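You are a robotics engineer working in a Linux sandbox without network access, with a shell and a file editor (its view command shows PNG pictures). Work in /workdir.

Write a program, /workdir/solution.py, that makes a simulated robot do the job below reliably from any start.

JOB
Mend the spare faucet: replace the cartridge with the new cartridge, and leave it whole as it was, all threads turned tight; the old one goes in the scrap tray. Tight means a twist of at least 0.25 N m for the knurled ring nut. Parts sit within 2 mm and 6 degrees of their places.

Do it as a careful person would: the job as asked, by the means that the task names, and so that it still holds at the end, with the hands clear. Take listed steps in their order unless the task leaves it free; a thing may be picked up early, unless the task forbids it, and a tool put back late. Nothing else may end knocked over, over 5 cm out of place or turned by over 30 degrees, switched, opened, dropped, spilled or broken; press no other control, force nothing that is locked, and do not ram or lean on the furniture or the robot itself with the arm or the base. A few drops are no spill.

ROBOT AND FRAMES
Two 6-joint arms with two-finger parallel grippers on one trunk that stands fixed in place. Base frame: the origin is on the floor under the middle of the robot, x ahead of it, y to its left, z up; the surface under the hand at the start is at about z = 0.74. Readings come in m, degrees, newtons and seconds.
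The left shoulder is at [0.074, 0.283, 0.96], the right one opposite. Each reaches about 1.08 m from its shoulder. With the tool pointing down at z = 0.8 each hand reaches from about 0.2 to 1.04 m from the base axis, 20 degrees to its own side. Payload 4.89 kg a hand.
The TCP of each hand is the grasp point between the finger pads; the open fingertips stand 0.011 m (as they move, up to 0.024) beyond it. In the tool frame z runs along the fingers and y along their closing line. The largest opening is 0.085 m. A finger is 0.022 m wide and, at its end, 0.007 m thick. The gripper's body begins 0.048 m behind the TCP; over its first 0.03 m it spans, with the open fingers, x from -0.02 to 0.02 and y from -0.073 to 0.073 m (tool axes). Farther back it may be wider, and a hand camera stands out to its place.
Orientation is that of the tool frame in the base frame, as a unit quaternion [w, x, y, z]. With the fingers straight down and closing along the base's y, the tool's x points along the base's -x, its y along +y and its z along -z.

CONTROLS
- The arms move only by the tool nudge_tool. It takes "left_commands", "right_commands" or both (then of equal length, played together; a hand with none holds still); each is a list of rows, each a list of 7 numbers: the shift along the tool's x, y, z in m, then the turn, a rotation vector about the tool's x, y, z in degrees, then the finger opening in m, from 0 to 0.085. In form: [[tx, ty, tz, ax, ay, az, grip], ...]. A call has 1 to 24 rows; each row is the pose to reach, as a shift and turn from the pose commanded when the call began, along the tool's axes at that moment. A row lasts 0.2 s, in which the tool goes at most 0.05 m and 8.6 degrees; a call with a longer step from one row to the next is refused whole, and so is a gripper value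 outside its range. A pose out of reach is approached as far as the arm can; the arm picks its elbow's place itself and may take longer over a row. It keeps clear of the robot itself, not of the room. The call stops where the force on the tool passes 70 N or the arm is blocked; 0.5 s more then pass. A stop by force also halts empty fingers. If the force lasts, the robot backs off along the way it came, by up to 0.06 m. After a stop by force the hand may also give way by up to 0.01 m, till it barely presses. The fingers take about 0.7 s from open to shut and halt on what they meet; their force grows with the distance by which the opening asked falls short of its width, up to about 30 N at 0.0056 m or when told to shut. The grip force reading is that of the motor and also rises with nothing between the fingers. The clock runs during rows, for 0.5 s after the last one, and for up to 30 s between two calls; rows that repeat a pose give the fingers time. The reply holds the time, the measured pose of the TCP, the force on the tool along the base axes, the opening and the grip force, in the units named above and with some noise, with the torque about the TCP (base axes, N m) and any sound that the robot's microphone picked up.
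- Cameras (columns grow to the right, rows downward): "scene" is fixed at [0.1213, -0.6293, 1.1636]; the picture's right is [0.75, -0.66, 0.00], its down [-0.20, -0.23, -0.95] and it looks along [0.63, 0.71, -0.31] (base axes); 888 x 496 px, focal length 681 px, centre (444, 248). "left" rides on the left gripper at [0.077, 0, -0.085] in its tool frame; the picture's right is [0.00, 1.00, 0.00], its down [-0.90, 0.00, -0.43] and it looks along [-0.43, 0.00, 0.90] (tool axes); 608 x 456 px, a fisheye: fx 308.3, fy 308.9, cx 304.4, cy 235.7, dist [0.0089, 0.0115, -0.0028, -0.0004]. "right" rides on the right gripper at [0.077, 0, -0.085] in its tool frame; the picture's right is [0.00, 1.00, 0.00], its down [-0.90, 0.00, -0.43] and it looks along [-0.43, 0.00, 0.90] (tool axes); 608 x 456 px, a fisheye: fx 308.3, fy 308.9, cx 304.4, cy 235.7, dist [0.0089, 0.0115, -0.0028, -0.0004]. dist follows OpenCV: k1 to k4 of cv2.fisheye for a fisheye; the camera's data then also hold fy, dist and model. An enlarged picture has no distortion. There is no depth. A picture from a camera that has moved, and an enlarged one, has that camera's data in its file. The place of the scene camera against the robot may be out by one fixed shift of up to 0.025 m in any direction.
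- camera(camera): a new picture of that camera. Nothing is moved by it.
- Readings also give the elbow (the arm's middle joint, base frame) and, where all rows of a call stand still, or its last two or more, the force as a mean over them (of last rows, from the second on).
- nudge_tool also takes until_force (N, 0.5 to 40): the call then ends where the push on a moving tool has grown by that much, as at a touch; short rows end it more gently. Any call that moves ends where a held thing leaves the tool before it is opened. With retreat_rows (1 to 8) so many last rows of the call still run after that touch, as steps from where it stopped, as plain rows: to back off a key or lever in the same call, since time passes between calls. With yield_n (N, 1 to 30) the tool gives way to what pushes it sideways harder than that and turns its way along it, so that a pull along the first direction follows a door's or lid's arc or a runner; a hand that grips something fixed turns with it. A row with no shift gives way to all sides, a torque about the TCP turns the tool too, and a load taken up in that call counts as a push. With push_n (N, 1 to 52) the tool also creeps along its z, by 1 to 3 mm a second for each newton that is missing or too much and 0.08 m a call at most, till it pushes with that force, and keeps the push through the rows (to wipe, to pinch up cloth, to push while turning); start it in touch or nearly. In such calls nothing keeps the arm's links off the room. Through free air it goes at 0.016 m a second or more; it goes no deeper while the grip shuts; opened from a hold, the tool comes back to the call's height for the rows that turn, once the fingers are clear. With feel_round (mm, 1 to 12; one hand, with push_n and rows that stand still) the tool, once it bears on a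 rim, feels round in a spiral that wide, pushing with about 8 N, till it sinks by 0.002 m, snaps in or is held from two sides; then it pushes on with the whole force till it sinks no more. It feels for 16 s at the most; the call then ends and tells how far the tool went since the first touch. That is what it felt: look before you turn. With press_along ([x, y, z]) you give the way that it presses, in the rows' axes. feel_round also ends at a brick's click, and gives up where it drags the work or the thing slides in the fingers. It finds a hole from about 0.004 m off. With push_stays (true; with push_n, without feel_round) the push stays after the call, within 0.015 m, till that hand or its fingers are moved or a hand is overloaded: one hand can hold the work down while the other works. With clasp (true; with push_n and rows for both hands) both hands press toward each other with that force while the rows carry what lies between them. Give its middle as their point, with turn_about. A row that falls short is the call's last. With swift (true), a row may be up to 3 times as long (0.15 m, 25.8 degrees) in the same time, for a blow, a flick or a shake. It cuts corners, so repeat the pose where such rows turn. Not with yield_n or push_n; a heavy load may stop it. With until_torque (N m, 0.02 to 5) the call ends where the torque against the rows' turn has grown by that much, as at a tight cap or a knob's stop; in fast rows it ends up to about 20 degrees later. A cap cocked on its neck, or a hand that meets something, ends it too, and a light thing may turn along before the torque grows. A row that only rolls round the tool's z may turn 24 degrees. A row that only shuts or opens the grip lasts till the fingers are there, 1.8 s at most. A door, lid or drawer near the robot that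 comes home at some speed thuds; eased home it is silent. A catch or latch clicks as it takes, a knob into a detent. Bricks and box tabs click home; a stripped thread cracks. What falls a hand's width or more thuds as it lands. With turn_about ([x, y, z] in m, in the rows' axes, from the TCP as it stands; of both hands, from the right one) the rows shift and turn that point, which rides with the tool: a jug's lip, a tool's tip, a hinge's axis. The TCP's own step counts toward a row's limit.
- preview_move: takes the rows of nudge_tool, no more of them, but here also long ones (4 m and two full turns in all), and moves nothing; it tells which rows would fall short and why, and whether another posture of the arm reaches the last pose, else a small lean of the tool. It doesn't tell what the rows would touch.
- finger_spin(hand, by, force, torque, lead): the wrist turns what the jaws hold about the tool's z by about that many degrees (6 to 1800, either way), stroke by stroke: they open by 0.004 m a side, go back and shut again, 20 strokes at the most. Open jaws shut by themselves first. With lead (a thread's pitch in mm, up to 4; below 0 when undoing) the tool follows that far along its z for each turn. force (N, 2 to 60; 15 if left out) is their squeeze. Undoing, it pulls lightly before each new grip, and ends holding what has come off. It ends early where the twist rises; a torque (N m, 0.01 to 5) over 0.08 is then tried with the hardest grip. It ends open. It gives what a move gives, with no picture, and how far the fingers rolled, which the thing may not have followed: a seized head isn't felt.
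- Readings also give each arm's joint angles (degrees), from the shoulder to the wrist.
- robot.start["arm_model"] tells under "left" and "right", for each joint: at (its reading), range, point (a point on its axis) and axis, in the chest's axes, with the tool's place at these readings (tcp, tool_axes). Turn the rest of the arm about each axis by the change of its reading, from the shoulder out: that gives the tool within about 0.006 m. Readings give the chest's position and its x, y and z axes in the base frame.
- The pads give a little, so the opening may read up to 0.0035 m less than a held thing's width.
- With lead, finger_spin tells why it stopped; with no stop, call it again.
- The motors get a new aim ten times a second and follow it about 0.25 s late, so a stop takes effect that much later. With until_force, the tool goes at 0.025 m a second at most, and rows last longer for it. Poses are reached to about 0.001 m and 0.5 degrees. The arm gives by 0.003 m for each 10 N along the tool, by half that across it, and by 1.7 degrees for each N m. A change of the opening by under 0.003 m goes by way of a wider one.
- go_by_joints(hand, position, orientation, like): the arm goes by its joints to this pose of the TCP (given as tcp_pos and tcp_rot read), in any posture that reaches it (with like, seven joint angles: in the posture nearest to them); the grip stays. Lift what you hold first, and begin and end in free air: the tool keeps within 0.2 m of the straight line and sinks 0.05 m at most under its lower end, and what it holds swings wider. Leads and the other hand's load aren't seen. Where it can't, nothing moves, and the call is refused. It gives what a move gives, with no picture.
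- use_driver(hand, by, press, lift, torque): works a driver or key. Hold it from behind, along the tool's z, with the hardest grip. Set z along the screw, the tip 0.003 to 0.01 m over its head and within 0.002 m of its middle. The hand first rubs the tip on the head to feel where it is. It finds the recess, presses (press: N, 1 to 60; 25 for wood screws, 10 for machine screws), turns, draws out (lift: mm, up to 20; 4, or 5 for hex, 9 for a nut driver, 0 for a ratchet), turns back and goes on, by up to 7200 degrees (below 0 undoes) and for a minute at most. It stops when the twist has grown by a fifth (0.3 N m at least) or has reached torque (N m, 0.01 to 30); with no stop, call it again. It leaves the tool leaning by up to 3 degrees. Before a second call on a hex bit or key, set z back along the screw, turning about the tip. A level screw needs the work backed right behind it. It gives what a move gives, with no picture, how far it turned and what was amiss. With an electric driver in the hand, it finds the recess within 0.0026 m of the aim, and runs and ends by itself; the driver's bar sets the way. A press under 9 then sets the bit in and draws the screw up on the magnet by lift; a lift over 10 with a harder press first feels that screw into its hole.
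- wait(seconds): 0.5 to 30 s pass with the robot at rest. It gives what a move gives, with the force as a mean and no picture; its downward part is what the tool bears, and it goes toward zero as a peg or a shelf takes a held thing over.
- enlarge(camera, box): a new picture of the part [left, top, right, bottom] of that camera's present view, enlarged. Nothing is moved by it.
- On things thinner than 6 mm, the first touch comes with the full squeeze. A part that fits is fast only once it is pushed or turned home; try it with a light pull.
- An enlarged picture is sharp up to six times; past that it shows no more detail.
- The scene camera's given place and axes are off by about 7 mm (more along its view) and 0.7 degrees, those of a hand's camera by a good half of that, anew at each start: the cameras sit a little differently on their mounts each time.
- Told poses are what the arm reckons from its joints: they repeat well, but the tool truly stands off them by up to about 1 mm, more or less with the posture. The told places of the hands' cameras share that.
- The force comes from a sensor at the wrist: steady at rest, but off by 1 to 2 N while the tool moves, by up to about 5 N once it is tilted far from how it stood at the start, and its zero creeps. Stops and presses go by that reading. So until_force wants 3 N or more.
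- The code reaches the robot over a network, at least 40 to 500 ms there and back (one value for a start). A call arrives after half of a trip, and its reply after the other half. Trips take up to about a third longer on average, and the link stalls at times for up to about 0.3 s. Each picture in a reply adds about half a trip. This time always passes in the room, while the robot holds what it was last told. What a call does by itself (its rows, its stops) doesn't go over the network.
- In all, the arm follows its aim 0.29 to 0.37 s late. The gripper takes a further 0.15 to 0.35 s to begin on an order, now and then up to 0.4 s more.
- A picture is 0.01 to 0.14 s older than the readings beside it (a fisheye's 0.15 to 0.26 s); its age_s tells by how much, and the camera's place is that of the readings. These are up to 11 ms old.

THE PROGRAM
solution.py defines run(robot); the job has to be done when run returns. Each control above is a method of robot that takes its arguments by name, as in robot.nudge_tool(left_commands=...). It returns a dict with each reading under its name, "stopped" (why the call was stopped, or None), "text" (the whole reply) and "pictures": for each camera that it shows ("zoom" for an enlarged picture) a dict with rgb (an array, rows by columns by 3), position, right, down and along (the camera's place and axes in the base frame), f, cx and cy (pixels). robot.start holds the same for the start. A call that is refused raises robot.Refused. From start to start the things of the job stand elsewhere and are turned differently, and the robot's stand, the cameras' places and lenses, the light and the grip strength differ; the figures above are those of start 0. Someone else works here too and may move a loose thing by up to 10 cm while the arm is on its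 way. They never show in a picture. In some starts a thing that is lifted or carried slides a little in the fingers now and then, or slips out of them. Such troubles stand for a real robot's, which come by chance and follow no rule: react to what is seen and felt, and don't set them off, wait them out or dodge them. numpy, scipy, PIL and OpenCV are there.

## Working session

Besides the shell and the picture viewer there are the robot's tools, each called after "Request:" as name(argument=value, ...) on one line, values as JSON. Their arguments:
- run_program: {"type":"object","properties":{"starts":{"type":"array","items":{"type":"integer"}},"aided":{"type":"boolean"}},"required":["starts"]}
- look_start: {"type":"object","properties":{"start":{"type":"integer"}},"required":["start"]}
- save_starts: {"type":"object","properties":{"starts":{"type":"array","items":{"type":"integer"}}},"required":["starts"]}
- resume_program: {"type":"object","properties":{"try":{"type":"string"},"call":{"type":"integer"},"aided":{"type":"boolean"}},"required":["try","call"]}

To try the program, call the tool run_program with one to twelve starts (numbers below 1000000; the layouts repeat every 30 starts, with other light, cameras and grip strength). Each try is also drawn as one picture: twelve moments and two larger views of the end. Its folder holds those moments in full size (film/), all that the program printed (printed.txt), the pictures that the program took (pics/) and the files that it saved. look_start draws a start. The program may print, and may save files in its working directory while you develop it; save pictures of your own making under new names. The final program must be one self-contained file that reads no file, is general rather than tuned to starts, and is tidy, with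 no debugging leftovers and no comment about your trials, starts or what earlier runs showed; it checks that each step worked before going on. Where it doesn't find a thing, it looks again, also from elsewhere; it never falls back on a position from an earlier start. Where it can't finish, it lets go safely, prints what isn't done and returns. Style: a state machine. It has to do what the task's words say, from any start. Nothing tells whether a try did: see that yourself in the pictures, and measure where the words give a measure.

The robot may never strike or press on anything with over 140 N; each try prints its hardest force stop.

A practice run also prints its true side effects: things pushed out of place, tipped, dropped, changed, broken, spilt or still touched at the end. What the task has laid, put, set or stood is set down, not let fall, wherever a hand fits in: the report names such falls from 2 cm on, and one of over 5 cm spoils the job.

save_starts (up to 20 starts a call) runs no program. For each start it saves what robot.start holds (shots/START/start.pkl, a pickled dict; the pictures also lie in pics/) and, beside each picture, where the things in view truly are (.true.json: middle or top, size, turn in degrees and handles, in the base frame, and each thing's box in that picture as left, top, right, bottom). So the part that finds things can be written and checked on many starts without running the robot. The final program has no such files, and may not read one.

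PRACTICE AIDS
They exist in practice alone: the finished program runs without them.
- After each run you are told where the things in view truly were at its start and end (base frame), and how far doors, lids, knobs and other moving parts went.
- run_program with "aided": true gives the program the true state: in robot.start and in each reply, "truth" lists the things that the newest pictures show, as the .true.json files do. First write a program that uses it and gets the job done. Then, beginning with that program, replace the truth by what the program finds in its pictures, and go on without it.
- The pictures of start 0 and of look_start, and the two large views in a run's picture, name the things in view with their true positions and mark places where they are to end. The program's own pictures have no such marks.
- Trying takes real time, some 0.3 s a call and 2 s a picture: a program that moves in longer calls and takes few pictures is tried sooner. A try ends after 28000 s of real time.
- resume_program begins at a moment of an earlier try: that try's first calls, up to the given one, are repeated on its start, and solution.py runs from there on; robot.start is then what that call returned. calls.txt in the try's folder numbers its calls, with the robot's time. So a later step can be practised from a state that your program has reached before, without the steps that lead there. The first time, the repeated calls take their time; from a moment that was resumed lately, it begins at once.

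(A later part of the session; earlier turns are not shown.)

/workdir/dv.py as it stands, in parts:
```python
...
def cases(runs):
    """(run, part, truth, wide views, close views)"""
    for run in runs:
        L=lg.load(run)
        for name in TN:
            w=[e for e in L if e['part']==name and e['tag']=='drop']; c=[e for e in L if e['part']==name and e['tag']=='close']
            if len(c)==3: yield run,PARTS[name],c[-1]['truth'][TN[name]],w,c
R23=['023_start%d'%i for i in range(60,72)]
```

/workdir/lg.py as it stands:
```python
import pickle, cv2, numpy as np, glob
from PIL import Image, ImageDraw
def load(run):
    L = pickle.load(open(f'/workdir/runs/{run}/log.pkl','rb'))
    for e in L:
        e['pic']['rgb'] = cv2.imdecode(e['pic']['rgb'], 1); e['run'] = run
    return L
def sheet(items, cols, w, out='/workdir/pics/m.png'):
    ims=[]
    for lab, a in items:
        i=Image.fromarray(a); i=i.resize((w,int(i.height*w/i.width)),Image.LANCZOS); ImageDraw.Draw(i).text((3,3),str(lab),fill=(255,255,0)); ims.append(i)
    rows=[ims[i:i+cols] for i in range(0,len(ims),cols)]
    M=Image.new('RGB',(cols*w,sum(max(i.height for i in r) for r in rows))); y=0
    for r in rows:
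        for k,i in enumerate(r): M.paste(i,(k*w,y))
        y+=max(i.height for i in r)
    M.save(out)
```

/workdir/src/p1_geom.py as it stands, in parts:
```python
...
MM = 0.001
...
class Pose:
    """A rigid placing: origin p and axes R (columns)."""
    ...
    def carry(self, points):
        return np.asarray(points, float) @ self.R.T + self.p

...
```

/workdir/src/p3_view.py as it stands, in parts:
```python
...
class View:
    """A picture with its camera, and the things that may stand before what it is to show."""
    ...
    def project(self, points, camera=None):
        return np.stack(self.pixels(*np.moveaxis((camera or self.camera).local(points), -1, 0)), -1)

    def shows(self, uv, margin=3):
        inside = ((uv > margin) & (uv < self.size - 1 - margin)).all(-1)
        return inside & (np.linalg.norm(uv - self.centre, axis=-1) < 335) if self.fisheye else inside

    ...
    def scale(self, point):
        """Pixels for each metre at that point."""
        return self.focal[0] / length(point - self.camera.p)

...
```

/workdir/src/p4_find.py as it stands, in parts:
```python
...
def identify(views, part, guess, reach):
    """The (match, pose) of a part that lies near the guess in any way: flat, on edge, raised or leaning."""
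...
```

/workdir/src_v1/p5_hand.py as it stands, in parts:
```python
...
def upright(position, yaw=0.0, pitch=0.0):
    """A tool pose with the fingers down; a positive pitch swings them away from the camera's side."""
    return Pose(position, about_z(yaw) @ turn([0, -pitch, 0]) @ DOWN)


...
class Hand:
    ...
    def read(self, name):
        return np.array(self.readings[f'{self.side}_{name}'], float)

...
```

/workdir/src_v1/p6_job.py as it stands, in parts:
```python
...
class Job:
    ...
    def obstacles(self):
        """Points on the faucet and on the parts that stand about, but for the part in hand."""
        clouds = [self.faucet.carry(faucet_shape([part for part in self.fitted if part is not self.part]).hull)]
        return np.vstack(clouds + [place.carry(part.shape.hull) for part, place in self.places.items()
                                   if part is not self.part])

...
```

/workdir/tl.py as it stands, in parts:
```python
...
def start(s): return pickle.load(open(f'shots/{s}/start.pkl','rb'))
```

View /workdir/pics/m.png

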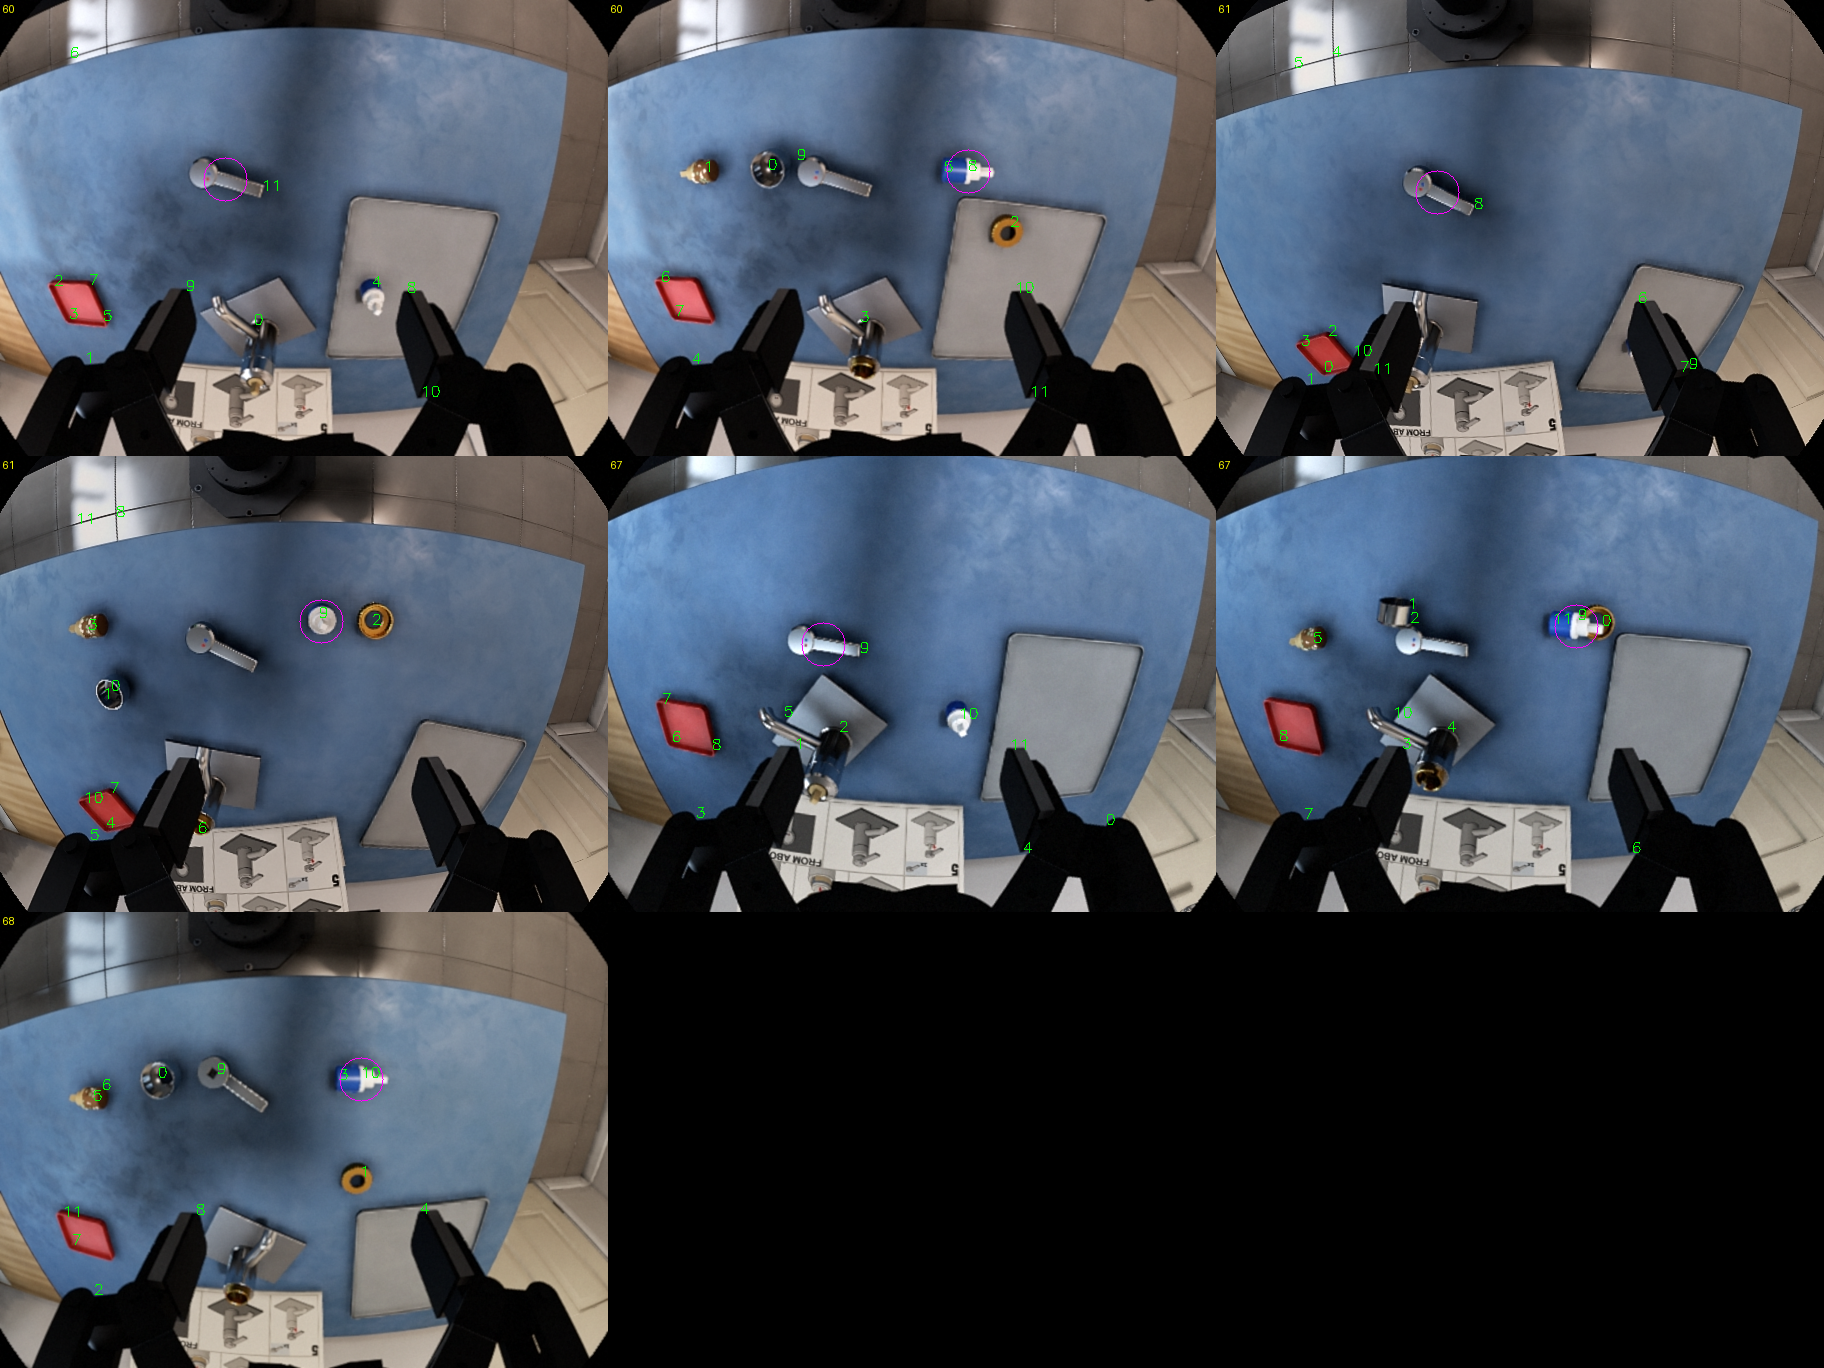

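```bash
cd /workdir
cat > u7.py <<'E'
exec(open('/workdir/dv.py').read())
ims=[]
for n in (2,3,5,10,12,16):
    s=pickle.load(open(f'shots/{n}/start.pkl','rb')); v=View(s['pictures']['scene'])
    for side in ('left','right'):
        w,x,y,z=s[side+'_tcp_rot']; P=Pose(s[side+'_tcp_pos'],Rotation.from_quat([x,y,z,w]).as_matrix())
        c=v.project(P.carry([[0.03,0,-0.07]]))[0]
        if v.shows(c,20) and c[1]>50:
            k=5; r=int(0.13*v.scale(P.p)); im=cv2.copyMakeBorder(v.rgb,r,r,r,r,0)[int(c[1]):int(c[1])+2*r,int(c[0]):int(c[0])+2*r]
            im=cv2.resize(im,None,fx=k,fy=k,interpolation=cv2.INTER_CUBIC)
            f=lambda p:tuple(((v.project(P.carry([np.array(p)*MM]))[0]-c.astype(int)+r+.5)*k).astype(int))
            for a,b in [((40,0,-90),(105,0,-90)),((105,0,-90),(105,0,-58)),((105,0,-58),(40,0,-58)),((0,0,0),(0,0,-150)),((-42,0,-76),(42,0,-76))]: cv2.line(im,f(a),f(b),(0,255,0),1)
            cv2.circle(im,f((77,0,-85)),4,(255,0,0),-1)
            ims.append((f'{n}{side}',im))
lg.sheet(ims[:3],3,600)
E
python3 u7.py
```

```text
(no output)
```

View /workdir/pics/m.png

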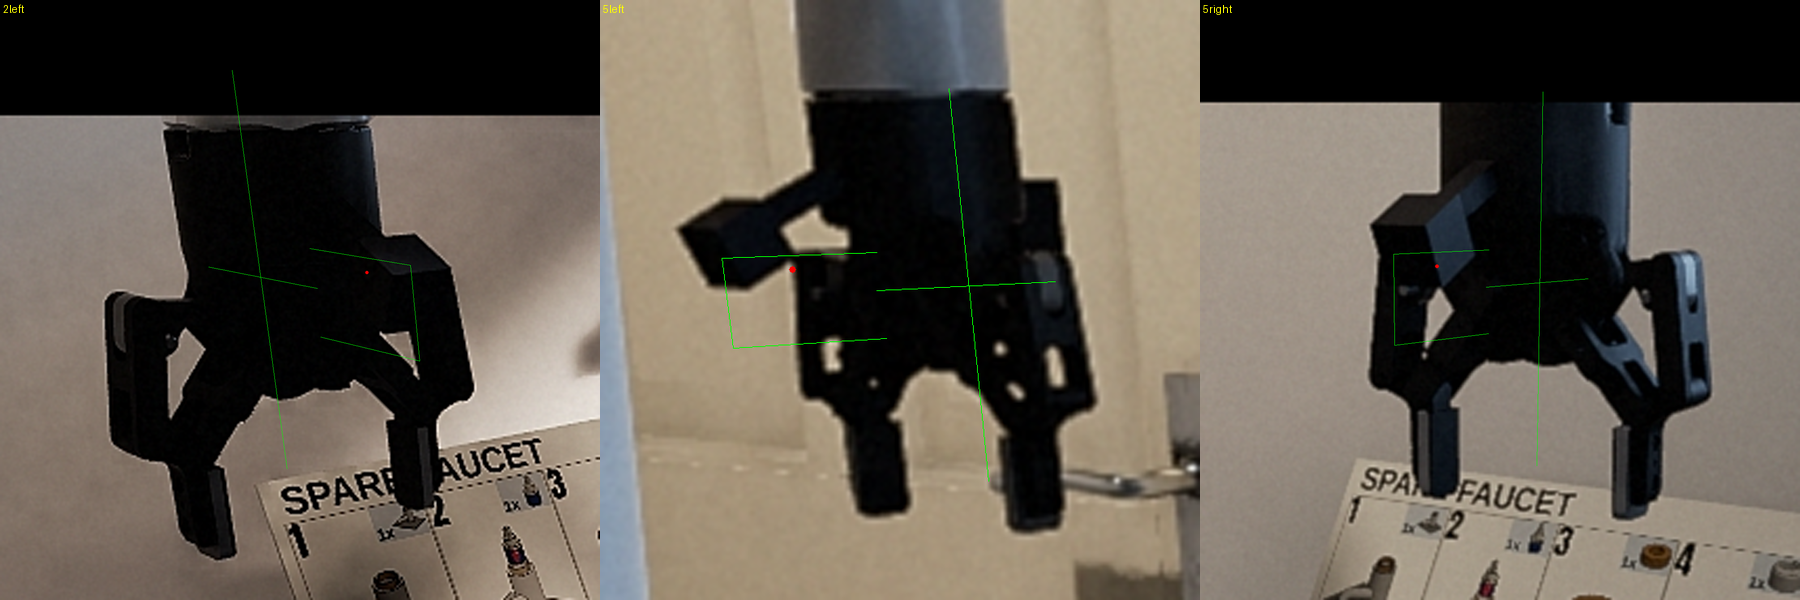

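```bash
cd /workdir; ls; wc -l src/* src_v1/*; cat build.sh; cat src/p1_geom.py
```

```text
base.py
build.sh
cal.pkl
dev.py
dv.py
e.py
fallback_v1.py
lg.py
mont.py
o1.txt
o2.txt
pics
runs
shots
solution.py
src
src_v1
start0
t1.py
t2.py
t3.py
t4.py
t5.py
t6.py
t7.py
t8.py
t9.py
tl.py
u1.py
u2.py
u3.py
u4.py
u5.py
u6.py
u7.py
x_drop.py
   175 src/p1_geom.py
   102 src/p2_parts.py
   142 src/p3_view.py
   215 src/p4_find.py
   190 src/p5_hand.py
   619 src/p6_job.py
   174 src_v1/p1_geom.py
    75 src_v1/p2_parts.py
   141 src_v1/p3_view.py
   168 src_v1/p4_find.py
   190 src_v1/p5_hand.py
   619 src_v1/p6_job.py
  2810 total
#!/bin/sh
# usage: build.sh [extra dev files]
cd /workdir; cat src/p*.py "$@" > solution.py; python3 -c "exec(open('solution.py').read().split('# ======== DEV')[0])" && wc -l solution.py
import collections
import itertools
import math

import cv2
import numpy as np
from scipy.spatial.transform import Rotation

MM = 0.001
TABLE = 0.74
UP = np.array([0.0, 0.0, 1.0])


# ---------------------------------------------------------------- geometry

def turn(vector):
    """Rotation matrix of a rotation vector in degrees."""
    return cv2.Rodrigues(np.radians(np.asarray(vector, float)))[0]


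def turn_vector(matrix):
    return Rotation.from_matrix(matrix).as_rotvec(degrees=True)


def about_z(degrees):
    return turn([0, 0, degrees])


def wrap(degrees, period=360.0):
    return (degrees + period / 2) % period - period / 2


def bearing(vector):
    return math.degrees(math.atan2(vector[1], vector[0]))


def length(vector):
    return float(np.linalg.norm(vector))


def aligning(start, end):
    """The least rotation that takes one unit vector to another."""
    axis = np.cross(start, end)
    return turn(axis / (length(axis) + 1e-12) * math.degrees(math.atan2(length(axis), start @ end)))


class Pose:
    """A rigid placing: origin p and axes R (columns)."""

    def __init__(self, p=(0, 0, 0), R=None):
        self.p = np.array(p, float)
        self.R = np.eye(3) if R is None else np.array(R, float)

    def __mul__(self, other):
        return Pose(self.p + self.R @ other.p, self.R @ other.R)

    def inverse(self):
        return Pose(-self.R.T @ self.p, self.R.T)

    def carry(self, points):
        return np.asarray(points, float) @ self.R.T + self.p

    def local(self, points):
        return (np.asarray(points, float) - self.p) @ self.R

    def shifted(self, shift, spin=(0, 0, 0)):
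        """Shifted, and turned about its own origin, along the outer axes."""
        return Pose(self.p + shift, turn(spin) @ self.R)

    @property
    def yaw(self):
        return bearing(self.R[:, 0])

    @property
    def tilt(self):
        return math.degrees(math.acos(np.clip(self.R[2, 2], -1, 1)))


# ---------------------------------------------------------------- shapes

class Lathe:
    """A turned piece, given by its closed (radius, height) section in mm."""
    CELL = 0.25 * MM

    def __init__(self, section, rings=None):
        self.section = np.array(section, float) * MM
        self.rings = self.section if rings is None else np.array(rings, float).reshape(-1, 2) * MM
        self.low = self.section[:, 1].min() - 2 * self.CELL
        cells = (self.section - [0, self.low]) / self.CELL
        solid = np.zeros(np.ceil(cells.max(0)[::-1]).astype(int) + 3, np.uint8)
        cv2.fillPoly(solid, [np.round(cells).astype(np.int32)], 1)
        self.solid = cv2.erode(solid, np.ones((3, 3), np.uint8), borderType=cv2.BORDER_REPLICATE) > 0

    def contains(self, points):
        column = (np.hypot(points[..., 0], points[..., 1]) / self.CELL + 0.5).astype(int)
        row = ((points[..., 2] - self.low) / self.CELL + 0.5).astype(int)
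        return self.solid[np.clip(row, 0, len(self.solid) - 1), np.minimum(column, self.solid.shape[1] - 1)]

    def outline(self, eye, spacing):
        for radius, height in self.rings:
            angle = np.linspace(0, 2 * np.pi, int(2 * np.pi * radius / spacing), endpoint=False)
            cos, sin = np.cos(angle), np.sin(angle)
            yield np.c_[radius * cos, radius * sin, height + 0 * cos], np.c_[-sin, cos, 0 * cos]
        distance, toward = math.hypot(eye[0], eye[1]), math.atan2(eye[1], eye[0])
        for (r0, z0), (r1, z1) in zip(self.section, self.section[1:]):
            if z1 - z0 > 4 * MM and r0 == r1 and 0 < r0 < distance:
                for angle in toward + math.acos(r0 / distance) * np.array([-1, 1]):
                    x, y = r0 * math.cos(angle), r0 * math.sin(angle)
                    yield segment([x, y, z0], [x, y, z1], spacing)

    def hull(self):
        angle = np.radians(np.arange(0, 360, 22.5))
        section = np.vstack([np.linspace(a, b, 1 + int(length(b - a) / (10 * MM)), endpoint=False)
                             for a, b in zip(self.section, self.section[1:])])
        return np.vstack([np.c_[r * np.cos(angle), r * np.sin(angle), z + 0 * angle] for r, z in section])


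class Block:
    """A box, given by its spans in mm; the edges that show are 'all', 'none', the 'top' face's or the 'front' one's."""

    def __init__(self, x, y, z, edges='all'):
        self.spans, self.edges = np.array([x, y, z], float) * MM, edges

    def contains(self, points):
        inside = np.ones(points.shape[:-1], bool)
        for axis, (low, high) in enumerate(self.spans):
            inside &= (points[..., axis] > low + 0.2 * MM) & (points[..., axis] < high - 0.2 * MM)
        return inside

    def outline(self, eye, spacing):
        sight = UP if self.edges == 'top' else eye - self.spans.mean(1)
        axis = np.abs(sight).argmax()
        face = self.spans[axis, int(sight[axis] > 0)]
        for a, b in itertools.combinations(np.array(list(itertools.product(*self.spans))), 2):
            if (a != b).sum() == 1 and (self.edges == 'all' or self.edges != 'none' and a[axis] == b[axis] == face):
                yield segment(a, b, spacing)

    def hull(self):
        ticks = [np.linspace(low, high, 2 + int((high - low) / (10 * MM))) for low, high in self.spans]
        return np.array(list(itertools.product(*ticks)))


def segment(start, end, spacing):
    start, span = np.array(start, float), np.subtract(end, start)
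    count = max(1, round(length(span) / spacing))
    return start + np.outer((np.arange(count) + 0.5) / count, span), np.tile(span / length(span), (count, 1))


class Shape:
    """Pieces, each with its pose in the shape's frame."""
    SIGHT = np.r_[np.arange(1.2, 50, 1.6), np.arange(50, 200, 4.0)] * MM

    def __init__(self, *pieces):
        self.pieces = [piece if isinstance(piece, tuple) else (piece, Pose()) for piece in pieces]
        self.hull = np.vstack([place.carry(piece.hull()) for piece, place in self.pieces])

    def joined(self, other, pose):
        return Shape(*self.pieces, *[(piece, pose * place) for piece, place in other.pieces])

    def hides(self, points, eye):
        rays = eye - points
        rays /= np.linalg.norm(rays, axis=1, keepdims=True)
        hidden = np.zeros(len(points), bool)
        for piece, place in self.pieces:
            path = place.local(points)[:, None] + self.SIGHT[:, None] * (rays @ place.R)[:, None]
            hidden |= piece.contains(path).any(1)
        return hidden

    def edges(self, eye, spacing):
        """Points on the edges that the shape turns to the eye, with their directions."""
        found = [(place.carry(points), along @ place.R.T) for piece, place in self.pieces
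                 for points, along in piece.outline(place.local(eye), spacing)]
        points, along = (np.vstack(column) for column in zip(*found))
        seen = ~self.hides(points, eye)
        return points[seen], along[seen]
```

```bash
cd /workdir; cat src/p2_parts.py src/p3_view.py
```

```text
# ---------------------------------------------------------------- the faucet and its parts
# Each frame has z up from the foot of the thing; spout and handle point along -x.

def disc(radius, x, y, z):
    return Lathe([(0, -1), (radius, -1), (radius, 0), (0, 0)], [(radius, 0)]), Pose(np.array([x, y, z]) * MM)


def bar(radius, start, end):
    """A round bar in the plane y = 0."""
    start, span = np.array(start, float), np.subtract(end, start)
    section = [(0, 0), (radius, 0), (radius, length(span)), (0, length(span))]
    return Lathe(section, []), Pose(start * MM, turn([0, math.degrees(math.atan2(span[0], span[2])), 0]))


def rim(x, y, height):
    """The four walls of a tray."""
    walls = [((-x / 2, x / 2), (side * y / 2 - 1, side * y / 2 + 1)) for side in (-1, 1)]
    walls += [((side * x / 2 - 1, side * x / 2 + 1), (-y / 2, y / 2)) for side in (-1, 1)]
    return Shape(*[Block(*wall, (0, height), 'top') for wall in walls])


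class Grip:
    """A place to hold a part by (mm), its width there, and the closing line unless any round its axis will do."""

    def __init__(self, point, width, line=None):
        self.point, self.width, self.line = np.array(point) * MM, width * MM, line
        self.opening = max(0.036, self.width + 0.018)


class Part:
    """A part of the faucet and the way to handle it; lengths are given in mm.

    seat: height of its foot when fitted; entry: how far above that it first engages;
    grips: the one for fitting it, then those for turning it up; poses: the ways it may lie, as turns from upright;
    period: the turn after which it looks the same, 0 if it is round."""

    def __init__(self, name, shape, seat, entry, grips, poses, period=0, snaps=False):
        self.name, self.shape, self.grips, self.period, self.snaps = name, shape, grips, period, snaps
        self.seat, self.entry = Pose(UP * seat * MM), entry * MM
        self.middle = UP * shape.hull[:, 2].max() / 2
        self.rests = [self.resting(about_z(yaw) @ pose) for pose in [np.eye(3), *poses]
                      for yaw in (range(0, 360, 15) if period == 360 or abs(pose[2, 2]) < 0.9 else [0])]

    def resting(self, orientation):
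        """Its pose on the table in that orientation, with its middle over the origin."""
        middle = orientation @ self.middle
        return Pose([-middle[0], -middle[1], TABLE - (self.shape.hull @ orientation[2]).min()], orientation)

    def yaws(self, step):
        return np.arange(0, self.period, step) if self.period else [0]


ON_EDGE, INVERTED = turn([0, 90, 0]), turn([180, 0, 0])
BODY = Shape(
    Block((-85, 44.7), (-85, 85), (0, 9), 'top'),
    Lathe([(0, 9), (26.5, 9), (26.5, 98.5), (25, 100), (20.7, 100), (20.7, 111), (19.7, 112), (18.3, 111),
           (18.3, 84), (0, 84)], [(26.5, 98.5), (20.7, 111), (18.3, 111)]),
    bar(11.5, (-22, 0, 47), (-116, 0, 70.5)),
    Block((-131, -112), (-11, 11), (52, 82), 'none'))
CARTRIDGE = Shape(
    Lathe([(0, 0), (16, 0), (17.5, 1.5), (17.5, 35.5), (12, 35.5), (12, 48.4), (0, 48.4)],
          [(17.5, 1.5), (17.5, 29.5), (17.5, 35.5), (12, 48.4)]),
    Block((-4.5, 4.5), (-4.5, 4.5), (48.4, 69)),
    Block((-2.3, 2.3), (17, 20.3), (20.7, 26.3)),
    Block((-2.3, 2.3), (-20.3, -17), (20.7, 26.3)))
OLD, NEW = (Part(name, CARTRIDGE, seat=84, entry=28, period=180, poses=[ON_EDGE],
                 grips=[Grip((0, 0, 60), 9, (0, 1, 0)), Grip((0, 0, 50.5), 24)])
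            for name in ('old cartridge', 'new cartridge'))
NUT = Part('ring nut', Shape(
    Lathe([(21, 0), (24, 0), (24, 16.5), (23, 18), (12.7, 18), (12.7, 14.5), (21, 14.5)],
          [(21, 0), (24, 0), (23, 18), (12.7, 18), (12.7, 14.5)])),
    seat=106, entry=16, poses=[ON_EDGE, INVERTED], grips=[Grip((0, 0, 8.5), 47.5)] * 2)
DOME = Part('dome', Shape(
    Lathe([(24.4, 0), (26.5, 0), (26.5, 25), (24.5, 28.5), (15.25, 32.75), (13.25, 29.75), (24.4, 24.5)],
          [(24.4, 0), (26.5, 0), (26.5, 25), (24.5, 28.5), (15.25, 32.75), (13.25, 29.75), (24.4, 24.5)])),
    seat=100, entry=24, snaps=True, poses=[ON_EDGE, INVERTED], grips=[Grip((0, 0, 13), 52)] * 2)
LEVER = Part('lever', Shape(
    Lathe([(0, 0), (21.7, 0), (21.7, 18.7), (18.75, 22), (0, 22)], [(21.7, 0), (21.7, 18.7), (18.75, 22)]),
    Block((-86.5, -20), (-9.2, 9.2), (13, 18.5), 'front'),
    Block((-6.5, 6.5), (-6.5, 6.5), (-0.1, 0), 'top'),
    Block((-4.8, 4.8), (-4.8, 4.8), (-0.1, 0), 'top'),
    disc(2.3, -9, -4, 22), disc(2.3, -9, 4, 22)),
    seat=138, entry=16, period=360, snaps=True,
    poses=[INVERTED, turn([0, -8, 0]) @ turn([90, 0, 0]), turn([0, -8, 0]) @ turn([-90, 0, 0])],
    grips=[Grip((0, 0, 9), 43.6, (0, 1, 0)), Grip((0, 0, 9), 43.6, (0, 1, 0)),
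           Grip((-72, 0, 15.5), 18.4, (0, 1, 0)), Grip((-66, 0, 15.5), 6, (0, 0, 1))])
ASSEMBLY = [NEW, NUT, DOME, LEVER]
PITCH = 1.5 * MM
THREAD = 4.5 * MM

LEAFLET = Shape((Block((0, 327), (-210, 210), (-2, 0), 'top'), Pose(R=turn([0, -54, 0]))))
PARTS_TRAY = rim(328, 258, 13)
SCRAP_TRAY = rim(128, 108, 20)


def faucet_shape(parts):
    shape = BODY
    for part in parts:
        shape = shape.joined(part.shape, part.seat)
    return shape


# ---------------------------------------------------------------- pictures

def sample(image, uv):
    """Bilinear values of an image at an array of (column, row) places."""
    flat = np.ascontiguousarray(uv, np.float32).reshape(-1, 2)
    padded = np.zeros(((len(flat) // 1024 + 1) * 1024, 2), np.float32)
    padded[:len(flat)] = flat
    values = cv2.remap(image, padded.reshape(-1, 1024, 2), None, cv2.INTER_LINEAR, borderMode=cv2.BORDER_CONSTANT)
    return values.reshape(len(padded), -1)[:len(flat)].reshape(uv.shape[:-1] + image.shape[2:])


class View:
    """A picture with its camera, and the things that may stand before what it is to show."""

    def __init__(self, picture, mount=None, screens=()):
        self.data, self.rgb, self.screens = picture, picture['rgb'], list(screens)
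        axes = Rotation.from_matrix(np.transpose([picture[key] for key in ('right', 'down', 'along')])).as_matrix()
        self.told = Pose(picture['position'], axes)
        self.camera = self.told * (mount or Pose())
        self.fisheye = picture.get('model') == 'fisheye'
        self.focal = float(picture['f']), float(picture['fy' if self.fisheye else 'f'])
        self.centre = float(picture['cx']) - 0.5, float(picture['cy']) - 0.5
        self.size = np.array(self.rgb.shape[1::-1])
        self.fields = {}

    def pixels(self, x, y, z):
        """Column and row of places given along the camera's axes."""
        if self.fisheye:
            across = np.sqrt(x * x + y * y) + 1e-9
            angle = np.arctan2(across, z)
            square, (k1, k2, k3, k4) = angle * angle, map(float, self.data['dist'])
            factor = angle * (1 + square * (k1 + square * (k2 + square * (k3 + square * k4)))) / across
        else:
            factor = 1 / np.maximum(z, 1e-4)
        return self.centre[0] + self.focal[0] * x * factor, self.centre[1] + self.focal[1] * y * factor

    def project(self, points, camera=None):
        return np.stack(self.pixels(*np.moveaxis((camera or self.camera).local(points), -1, 0)), -1)

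    def shows(self, uv, margin=3):
        inside = ((uv > margin) & (uv < self.size - 1 - margin)).all(-1)
        return inside & (np.linalg.norm(uv - self.centre, axis=-1) < 335) if self.fisheye else inside

    def screened(self, points):
        hidden = np.zeros(len(points), bool)
        for shape, pose in self.screens:
            hidden |= shape.hides(pose.local(points), pose.local(self.camera.p))
        return hidden

    def scale(self, point):
        """Pixels for each metre at that point."""
        return self.focal[0] / length(point - self.camera.p)

    def field(self, blur=0.0):
        """Edge strength and direction as a double-angle vector, free of contrast and its sign."""
        blur = round(blur * 2) / 2 if blur < 3 else round(blur)
        if not self.fields:
            smooth = cv2.GaussianBlur(np.log(self.rgb.astype(np.float32) + 16), (0, 0), 0.9)
            gx, gy = (cv2.Sobel(smooth, -1, *order, scale=1 / 8) for order in ((1, 0), (0, 1)))
            xx, yy, xy = (gx * gx).sum(2), (gy * gy).sum(2), (gx * gy).sum(2)
            self.relief = np.sqrt(xx + yy)
            around = cv2.GaussianBlur(xx + yy, (0, 0), 2.5) + 0.035 ** 2
            self.fields[0] = np.dstack([xx - yy, 2 * xy]) / (0.5 * (xx + yy) + around)[..., None]
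        if blur not in self.fields:
            self.fields[blur] = cv2.GaussianBlur(self.fields[0], (0, 0), blur) * math.hypot(1, blur / 1.3)
        return self.fields[blur]

    def edges(self, shape, pose, spacing):
        """The shape's edge points that this picture shows, and their directions, in the shape's frame."""
        points, along = shape.edges(pose.local(self.camera.p), spacing)
        placed = pose.carry(points)
        uv = self.project(placed)
        step = np.linalg.norm(self.project(placed + MM * along @ pose.R.T) - uv, axis=1)
        keep = self.shows(uv) & (step > 0.25 * MM * self.scale(pose.p))
        keep[keep] = ~self.screened(placed[keep])
        return points[keep], along[keep]

    def normals(self, points, along):
        uv = self.project(points)
        step = self.project(points + 0.5 * MM * along) - uv
        step /= np.linalg.norm(step, axis=-1, keepdims=True) + 1e-9
        return uv, np.stack([-step[..., 1], step[..., 0]], -1)

    def response(self, uv, normal, blur=0.0):
        """How well the picture's edges at uv run across these normals."""
        field = sample(self.field(blur), uv)
        nx, ny = normal[..., 0], normal[..., 1]
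        return field[..., 0] * (nx * nx - ny * ny) + field[..., 1] * 2 * nx * ny


def match(views, shape, pose):
    """The share of the shape's edges that the pictures bear out."""
    found = []
    for view in views:
        points, along = view.edges(shape, pose, 1.5 * MM)
        if len(points):
            uv, normal = view.normals(pose.carry(points), along @ pose.R.T)
            offsets = np.linspace(-1, 1, 3) * max(0.7, 0.25 * MM * view.scale(pose.p))
            found += list(view.response(uv[:, None] + offsets[:, None] * normal[:, None], normal[:, None]).max(1))
    return float(np.clip(np.array(found) / 0.7, -0.3, 1).mean()) if len(found) >= 30 * len(views) else 0.0


def adjust(scene, spread, reaches, spacing=1.5 * MM):
    """Fits parameters so that shapes lie on the pictures' edges.

    scene(x) lists (view, camera, shape, pose); x starts at zero with the given spread.
    Each of the reaches is one round, with edges sought so far to either side."""
    spread = np.array(spread, float)
    x = np.zeros(len(spread))
    for reach in reaches:
        marks = []
        for view, camera, shape, pose in scene(x):
            view.camera = camera
            points, along = view.edges(shape, pose, spacing)
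            uv, normal = view.normals(pose.carry(points), along @ pose.R.T)
            span = max(1.5, reach * view.scale(pose.p))
            offsets = np.arange(-math.ceil(2 * span), math.ceil(2 * span) + 1) * 0.5
            profile = view.response(uv[:, None] + offsets[:, None] * normal[:, None], normal[:, None], 0.5)
            peak = np.clip((profile * np.exp(-0.7 * (offsets / span) ** 2)).argmax(1), 1, len(offsets) - 2)
            before, top, after = (profile[np.arange(len(uv)), peak + k] for k in (-1, 0, 1))
            offset = offsets[peak] + np.clip(0.25 * (after - before) / np.maximum(2 * top - before - after, 1e-3), -1, 1)
            weight = np.clip(top - 0.15, 0, 0.6)
            marks.append((points, normal, uv + offset[:, None] * normal, weight, span))

        def misses(values):
            return np.concatenate([((view.project(pose.carry(points), camera) - target) * normal).sum(1)
                                   for (view, camera, _, pose), (points, normal, target, _, _) in zip(scene(values), marks)])

        weight = np.concatenate([mark[3] for mark in marks])
        width = np.concatenate([np.full(len(mark[3]), max(0.6, 0.4 * mark[4])) for mark in marks])
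        miss = misses(x)
        slope = np.transpose([(misses(x + 0.01 * step) - miss) / 0.01 for step in np.diag(spread)])
        change = np.zeros(len(x))
        for _ in range(6):
            trust = 0.1 * weight / (1 + ((miss + slope @ change) / width) ** 2) ** 2
            change = -np.linalg.solve((slope.T * trust) @ slope + np.eye(len(x)), slope.T @ (trust * miss) + x / spread)
        x = x + change * spread
    for view, camera, _, _ in scene(x):
        view.camera = camera
    return x
```

```bash
cd /workdir; cat src/p4_find.py
```

```text
# ---------------------------------------------------------------- finding things in pictures

def sweep(view, points, along, shifts, blur):
    """The score of a set of edge points for each of many shifts."""
    ends = [view.camera.local(points + step * along).astype(np.float32) for step in (0, MM)]
    scores = []
    for chunk in np.array_split((shifts @ view.camera.R).astype(np.float32), 1 + len(shifts) // 500):
        (u, v), (du, dv) = (view.pixels(*(end[:, k] + chunk[:, k, None] for k in range(3))) for end in ends)
        du, dv = du - u, dv - v
        field = cv2.remap(view.field(blur), u, v, cv2.INTER_LINEAR)
        response = (field[..., 0] * (dv * dv - du * du) - field[..., 1] * 2 * du * dv) / (du * du + dv * dv + 1e-9)
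        scores.append(np.minimum(response, 1).mean(1))
    return np.concatenate(scores)


def thinned(points, along, count):
    keep = np.unique(np.linspace(0, len(points) - 1, count).astype(int))
    return points[keep], along[keep]


def grid(xs, ys, zs=(0.0,)):
    return np.stack(np.meshgrid(xs, ys, zs, indexing='ij'), -1).reshape(-1, 3)


def best(scored):
    return max(scored, key=lambda pair: pair[0])


def distinct(scored, apart, count):
    """The best of (score, pose) pairs, leaving out those that lie close to a better one."""
    kept = []
    for score, pose in sorted(scored, key=lambda pair: -pair[0]):
        if len(kept) < count and all(length(pose.p - other.p) > apart for _, other in kept):
            kept.append((score, pose))
    return kept


def scan(view, shape, rests, shifts, step, count):
    """Likely poses of a shape: any of the rest poses at any of the shifts, which lie that step apart."""
    shifts = shifts[view.shows(view.project(shifts + UP * TABLE), 8)]
    if not len(shifts):
        return []
    blur = 0.6 * step * view.scale(np.median(shifts, 0) + UP * TABLE)
    scored = []
    for rest in rests:
        points, along = thinned(*shape.edges(rest.local(rest.p + UP), 2 * MM), 70)
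        scores = sweep(view, rest.carry(points), along @ rest.R.T, shifts, blur)
        scored += [(scores[i], rest.shifted(shifts[i])) for i in np.argsort(-scores)[:12 * count]]
    return [pose for _, pose in distinct(scored, 3 * step, count)]


def settle(views, shape, pose, spread, reaches=(2.0, 1.2, 0.7), axes=np.eye(3)):
    """The fitted (match, pose); spread is the doubt in its shift (mm) and turn (degrees) along the axes."""
    free = np.flatnonzero(spread)
    units = np.array([MM, MM, MM, 1, 1, 1])

    def posed(x):
        change = np.zeros(6)
        change[free] = x
        return pose.shifted(axes @ change[:3], axes @ change[3:])

    spacing = max(1.5 * MM, 2.5 / views[0].scale(pose.p))
    fitted = posed(adjust(lambda x: [(view, view.camera, shape, posed(x)) for view in views], (units * spread)[free],
                          np.array(reaches) * MM, spacing))
    return match(views, shape, fitted), fitted


def seek(views, shape, guesses, reach, spread, tries=2, axes=np.eye(3), rises=(0.0,)):
    """The best (match, pose) within reach of the guesses, along the first two of the axes."""
    step = max(reach / 12, 1.2 * MM, 1.5 / views[0].scale(guesses[0].p))
    ticks = np.arange(-round(reach / step), round(reach / step) + 1) * step
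    shifts = grid(ticks, ticks, rises) @ axes.T
    scored = []
    for guess in guesses:
        scores = np.zeros(len(shifts))
        for view in views:
            points, along = view.edges(shape, guess, 2 * MM)
            if len(points) >= 15:
                points, along = thinned(points, along, 160 // len(views))
                scores += sweep(view, guess.carry(points), along @ guess.R.T, shifts, 0.6 * step * view.scale(guess.p))
        if scores.any():
            scored += distinct([(scores[i], guess.shifted(shifts[i])) for i in np.argsort(-scores)[:12]], 3 * step, 2)
    reaches = (max(2.0, 1.5 * step / MM), 1.6, 1.0, 0.7)
    return best([(0.0, guesses[0])] + [settle(views, shape, pose, spread, reaches, axes)
                                       for _, pose in sorted(scored, key=lambda pair: -pair[0])[:tries]])


def turned(pose, angles):
    return [pose.shifted(0, [0, 0, angle]) for angle in angles]


def leant(part, pose, angles):
    """The part's pose tipped about its middle to all sides."""
    middle = pose.carry(part.middle)
    spins = [about_z(side) @ [angle, 0, 0] for angle in angles for side in range(0, 360, 60)]
    return [Pose(middle, turn(spin) @ pose.R) * Pose(-part.middle) for spin in spins]


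def polish(views, shape, found, spread, variants, axes=np.eye(3)):
    """Tries to better a (match, pose) by fitting again from variants of the pose."""
    for _ in range(3):
        better = best(settle(views, shape, pose, spread, (1.4, 1.0, 0.7), axes) for pose in variants(found[1]))
        if better[0] < found[0] + 0.015:
            return best([found, better])
        found = better
    return found


def fit_faucet(view, shape, guess, reach, doubt=0.3):
    """The faucet's (match, pose) near a guess; doubt is that in its height, in mm."""
    spread = [5, 5, doubt, 0, 0, 3]
    found = seek([view], shape, turned(guess, (-6, -3, 0, 3, 6)), reach, spread)
    return found if found[0] > 0.8 else polish([view], shape, found, spread, lambda pose: turned(pose, (-2, 2)))


def restarts(view, part, sideways=None):
    """Variants of a part's pose along the ways in which one picture leaves most doubt."""
    def variants(pose):
        ray = (pose.p - view.camera.p) / length(pose.p - view.camera.p)
        poses = [pose.shifted(ray * step * MM) for step in (-4, 4)]
        if part.period:
            poses += [pose * Pose(R=about_z(angle)) for angle in (-4, -2, 2, 4)]
        if sideways is not None:
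            poses += [pose.shifted(0, sideways * angle) for angle in (-4, 4)]
        return poses
    return variants


def fit_part(views, part, guesses, reach, tilt=0.0, tries=3, rises=(0.0,)):
    """A part's (match, pose) near the guesses; tilt is the doubt in its lean, in degrees."""
    spread = [5, 5, 4, tilt, tilt, 5]
    found = seek(views, part.shape, guesses, reach, spread, tries, rises=rises)
    if found[0] < 0.35:
        return found
    if part.period == 180:
        spins = [found[1] * Pose(R=about_z(angle)) for angle in part.yaws(10)]
        found = seek(views, part.shape, spins, 0, spread, 4)
    return polish(views, part.shape, found, spread, restarts(views[0], part))


def likely_places(view, part, area):
    """The (match, pose) pairs at which the part may lie in a wide view of the table, the best first."""
    view.field()
    step = 0.005
    shifts = grid(*(np.arange(low, high, step) for low, high in area))
    lively = cv2.dilate(view.relief, np.ones((25, 25)))
    shifts = shifts[sample(lively, view.project(shifts + UP * (TABLE + 0.015))) > 0.1]
    shifts = shifts[~view.screened(shifts + UP * (TABLE + 0.03))]
    found = []
    for guess in scan(view, part.shape, part.rests, shifts, step, 14):
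        near = [rest.shifted(guess.carry(part.middle) * [1, 1, 0]) for rest in part.rests
                if part is not LEVER or abs(wrap(rest.yaw - guess.yaw)) < 20]
        score, pose = seek([view], part.shape, near, 0.009, [4, 4, 2, 0, 0, 6], 3)
        found.append((score - 0.3 * (not right_colour(view, part, pose)), pose))
    return distinct(found, 0.03, 4)


def identify(views, part, guess, reach):
    """The (match, pose) of a part that lies near the guess in any way: flat, on edge, raised or leaning."""
    spread = [5, 5, 5, 8, 8, 8]

    def fits(rests):
        placed = [rest.shifted(guess.carry(part.middle) * [1, 1, 0]) for rest in rests]
        return [seek(views, part.shape, list(alike), reach, spread, 3, rises=(0.0, 0.006, 0.012))
                for _, alike in itertools.groupby(placed, key=lambda rest: tuple(np.round(rest.R[2], 1)))]

    found = fits(part.rests)
    if best(found)[0] < 0.72 and part is not LEVER:
        found += fits(part.resting(about_z(yaw) @ turn([0, tilt, 0]))
                      for tilt in (45, 68, 112, 135) for yaw in range(0, 360, 20))
    for score, pose in sorted(found, key=lambda pair: -pair[0])[:3]:
        if best(found)[0] < 0.85:
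            found.append(seek(views, part.shape, leant(part, pose, (12, 24)), 0.01, spread, 3,
                              rises=(-0.004, 0.0, 0.004, 0.008)))
    return best([best(found), fit_part(views, part, [best(found)[1]], 0, tilt=5)])


def warmth(view, part, pose, places):
    """How much more red than blue the visible rings (radius, height) on a part are, from -1 to 1."""
    angle = np.radians(np.arange(0, 360, 10))
    points = np.vstack([np.c_[r * np.cos(angle), r * np.sin(angle), z + 0 * angle] for r, z in places]) * MM
    points = pose.carry(points[~part.shape.hides(points, pose.local(view.camera.p))])
    uv = view.project(points[~view.screened(points)])
    if view.shows(uv).sum() < 8:
        return 0.0
    red, _, blue = sample(view.rgb, uv[view.shows(uv)]).astype(float).T
    return float(np.median((red - blue) / (red + blue + 10)))


def right_colour(view, part, pose):
    """The new cartridge is blue, the old one brown and the nut golden."""
    if part in (OLD, NEW):
        tint = warmth(view, part, pose, [(17.6, height) for height in (6, 10, 14, 18)])
        return tint <= 0 if part is NEW else tint >= 0
    if part is NUT:
        return warmth(view, part, pose, [(17, 14.4), (17, 18.1), (24.1, 8)]) > 0.15
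    return True


def fit_tray(view):
    """The pose of the red scrap tray with x along its length, if all of it is in view."""
    step, xs, ys = 0.003, np.arange(0.3, 1.1, 0.003), np.arange(-0.7, 0.7, 0.003)
    uv = view.project(grid(xs, ys, [TABLE + 0.018])).reshape(len(xs), len(ys), 2)
    red, green, blue = np.moveaxis(sample(view.rgb, uv).astype(float), -1, 0)
    mask = (red > 1.6 * np.maximum(green, blue) + 8) & view.shows(uv)
    mask = cv2.morphologyEx(mask.astype(np.uint8), cv2.MORPH_CLOSE, np.ones((3, 3), np.uint8))
    for contour in sorted(cv2.findContours(mask, cv2.RETR_EXTERNAL, cv2.CHAIN_APPROX_SIMPLE)[0],
                          key=cv2.contourArea, reverse=True)[:2]:
        corners = cv2.boxPoints(cv2.minAreaRect(contour))[:, ::-1] * step + [xs[0], ys[0]]
        short, long = sorted((corners[1] - corners[0], corners[2] - corners[1]), key=length)
        if abs(length(short) - 0.11) < 0.018 and abs(length(long) - 0.13) < 0.018:
            return Pose([*corners.mean(0), TABLE], about_z(bearing(long)))
    return None
```

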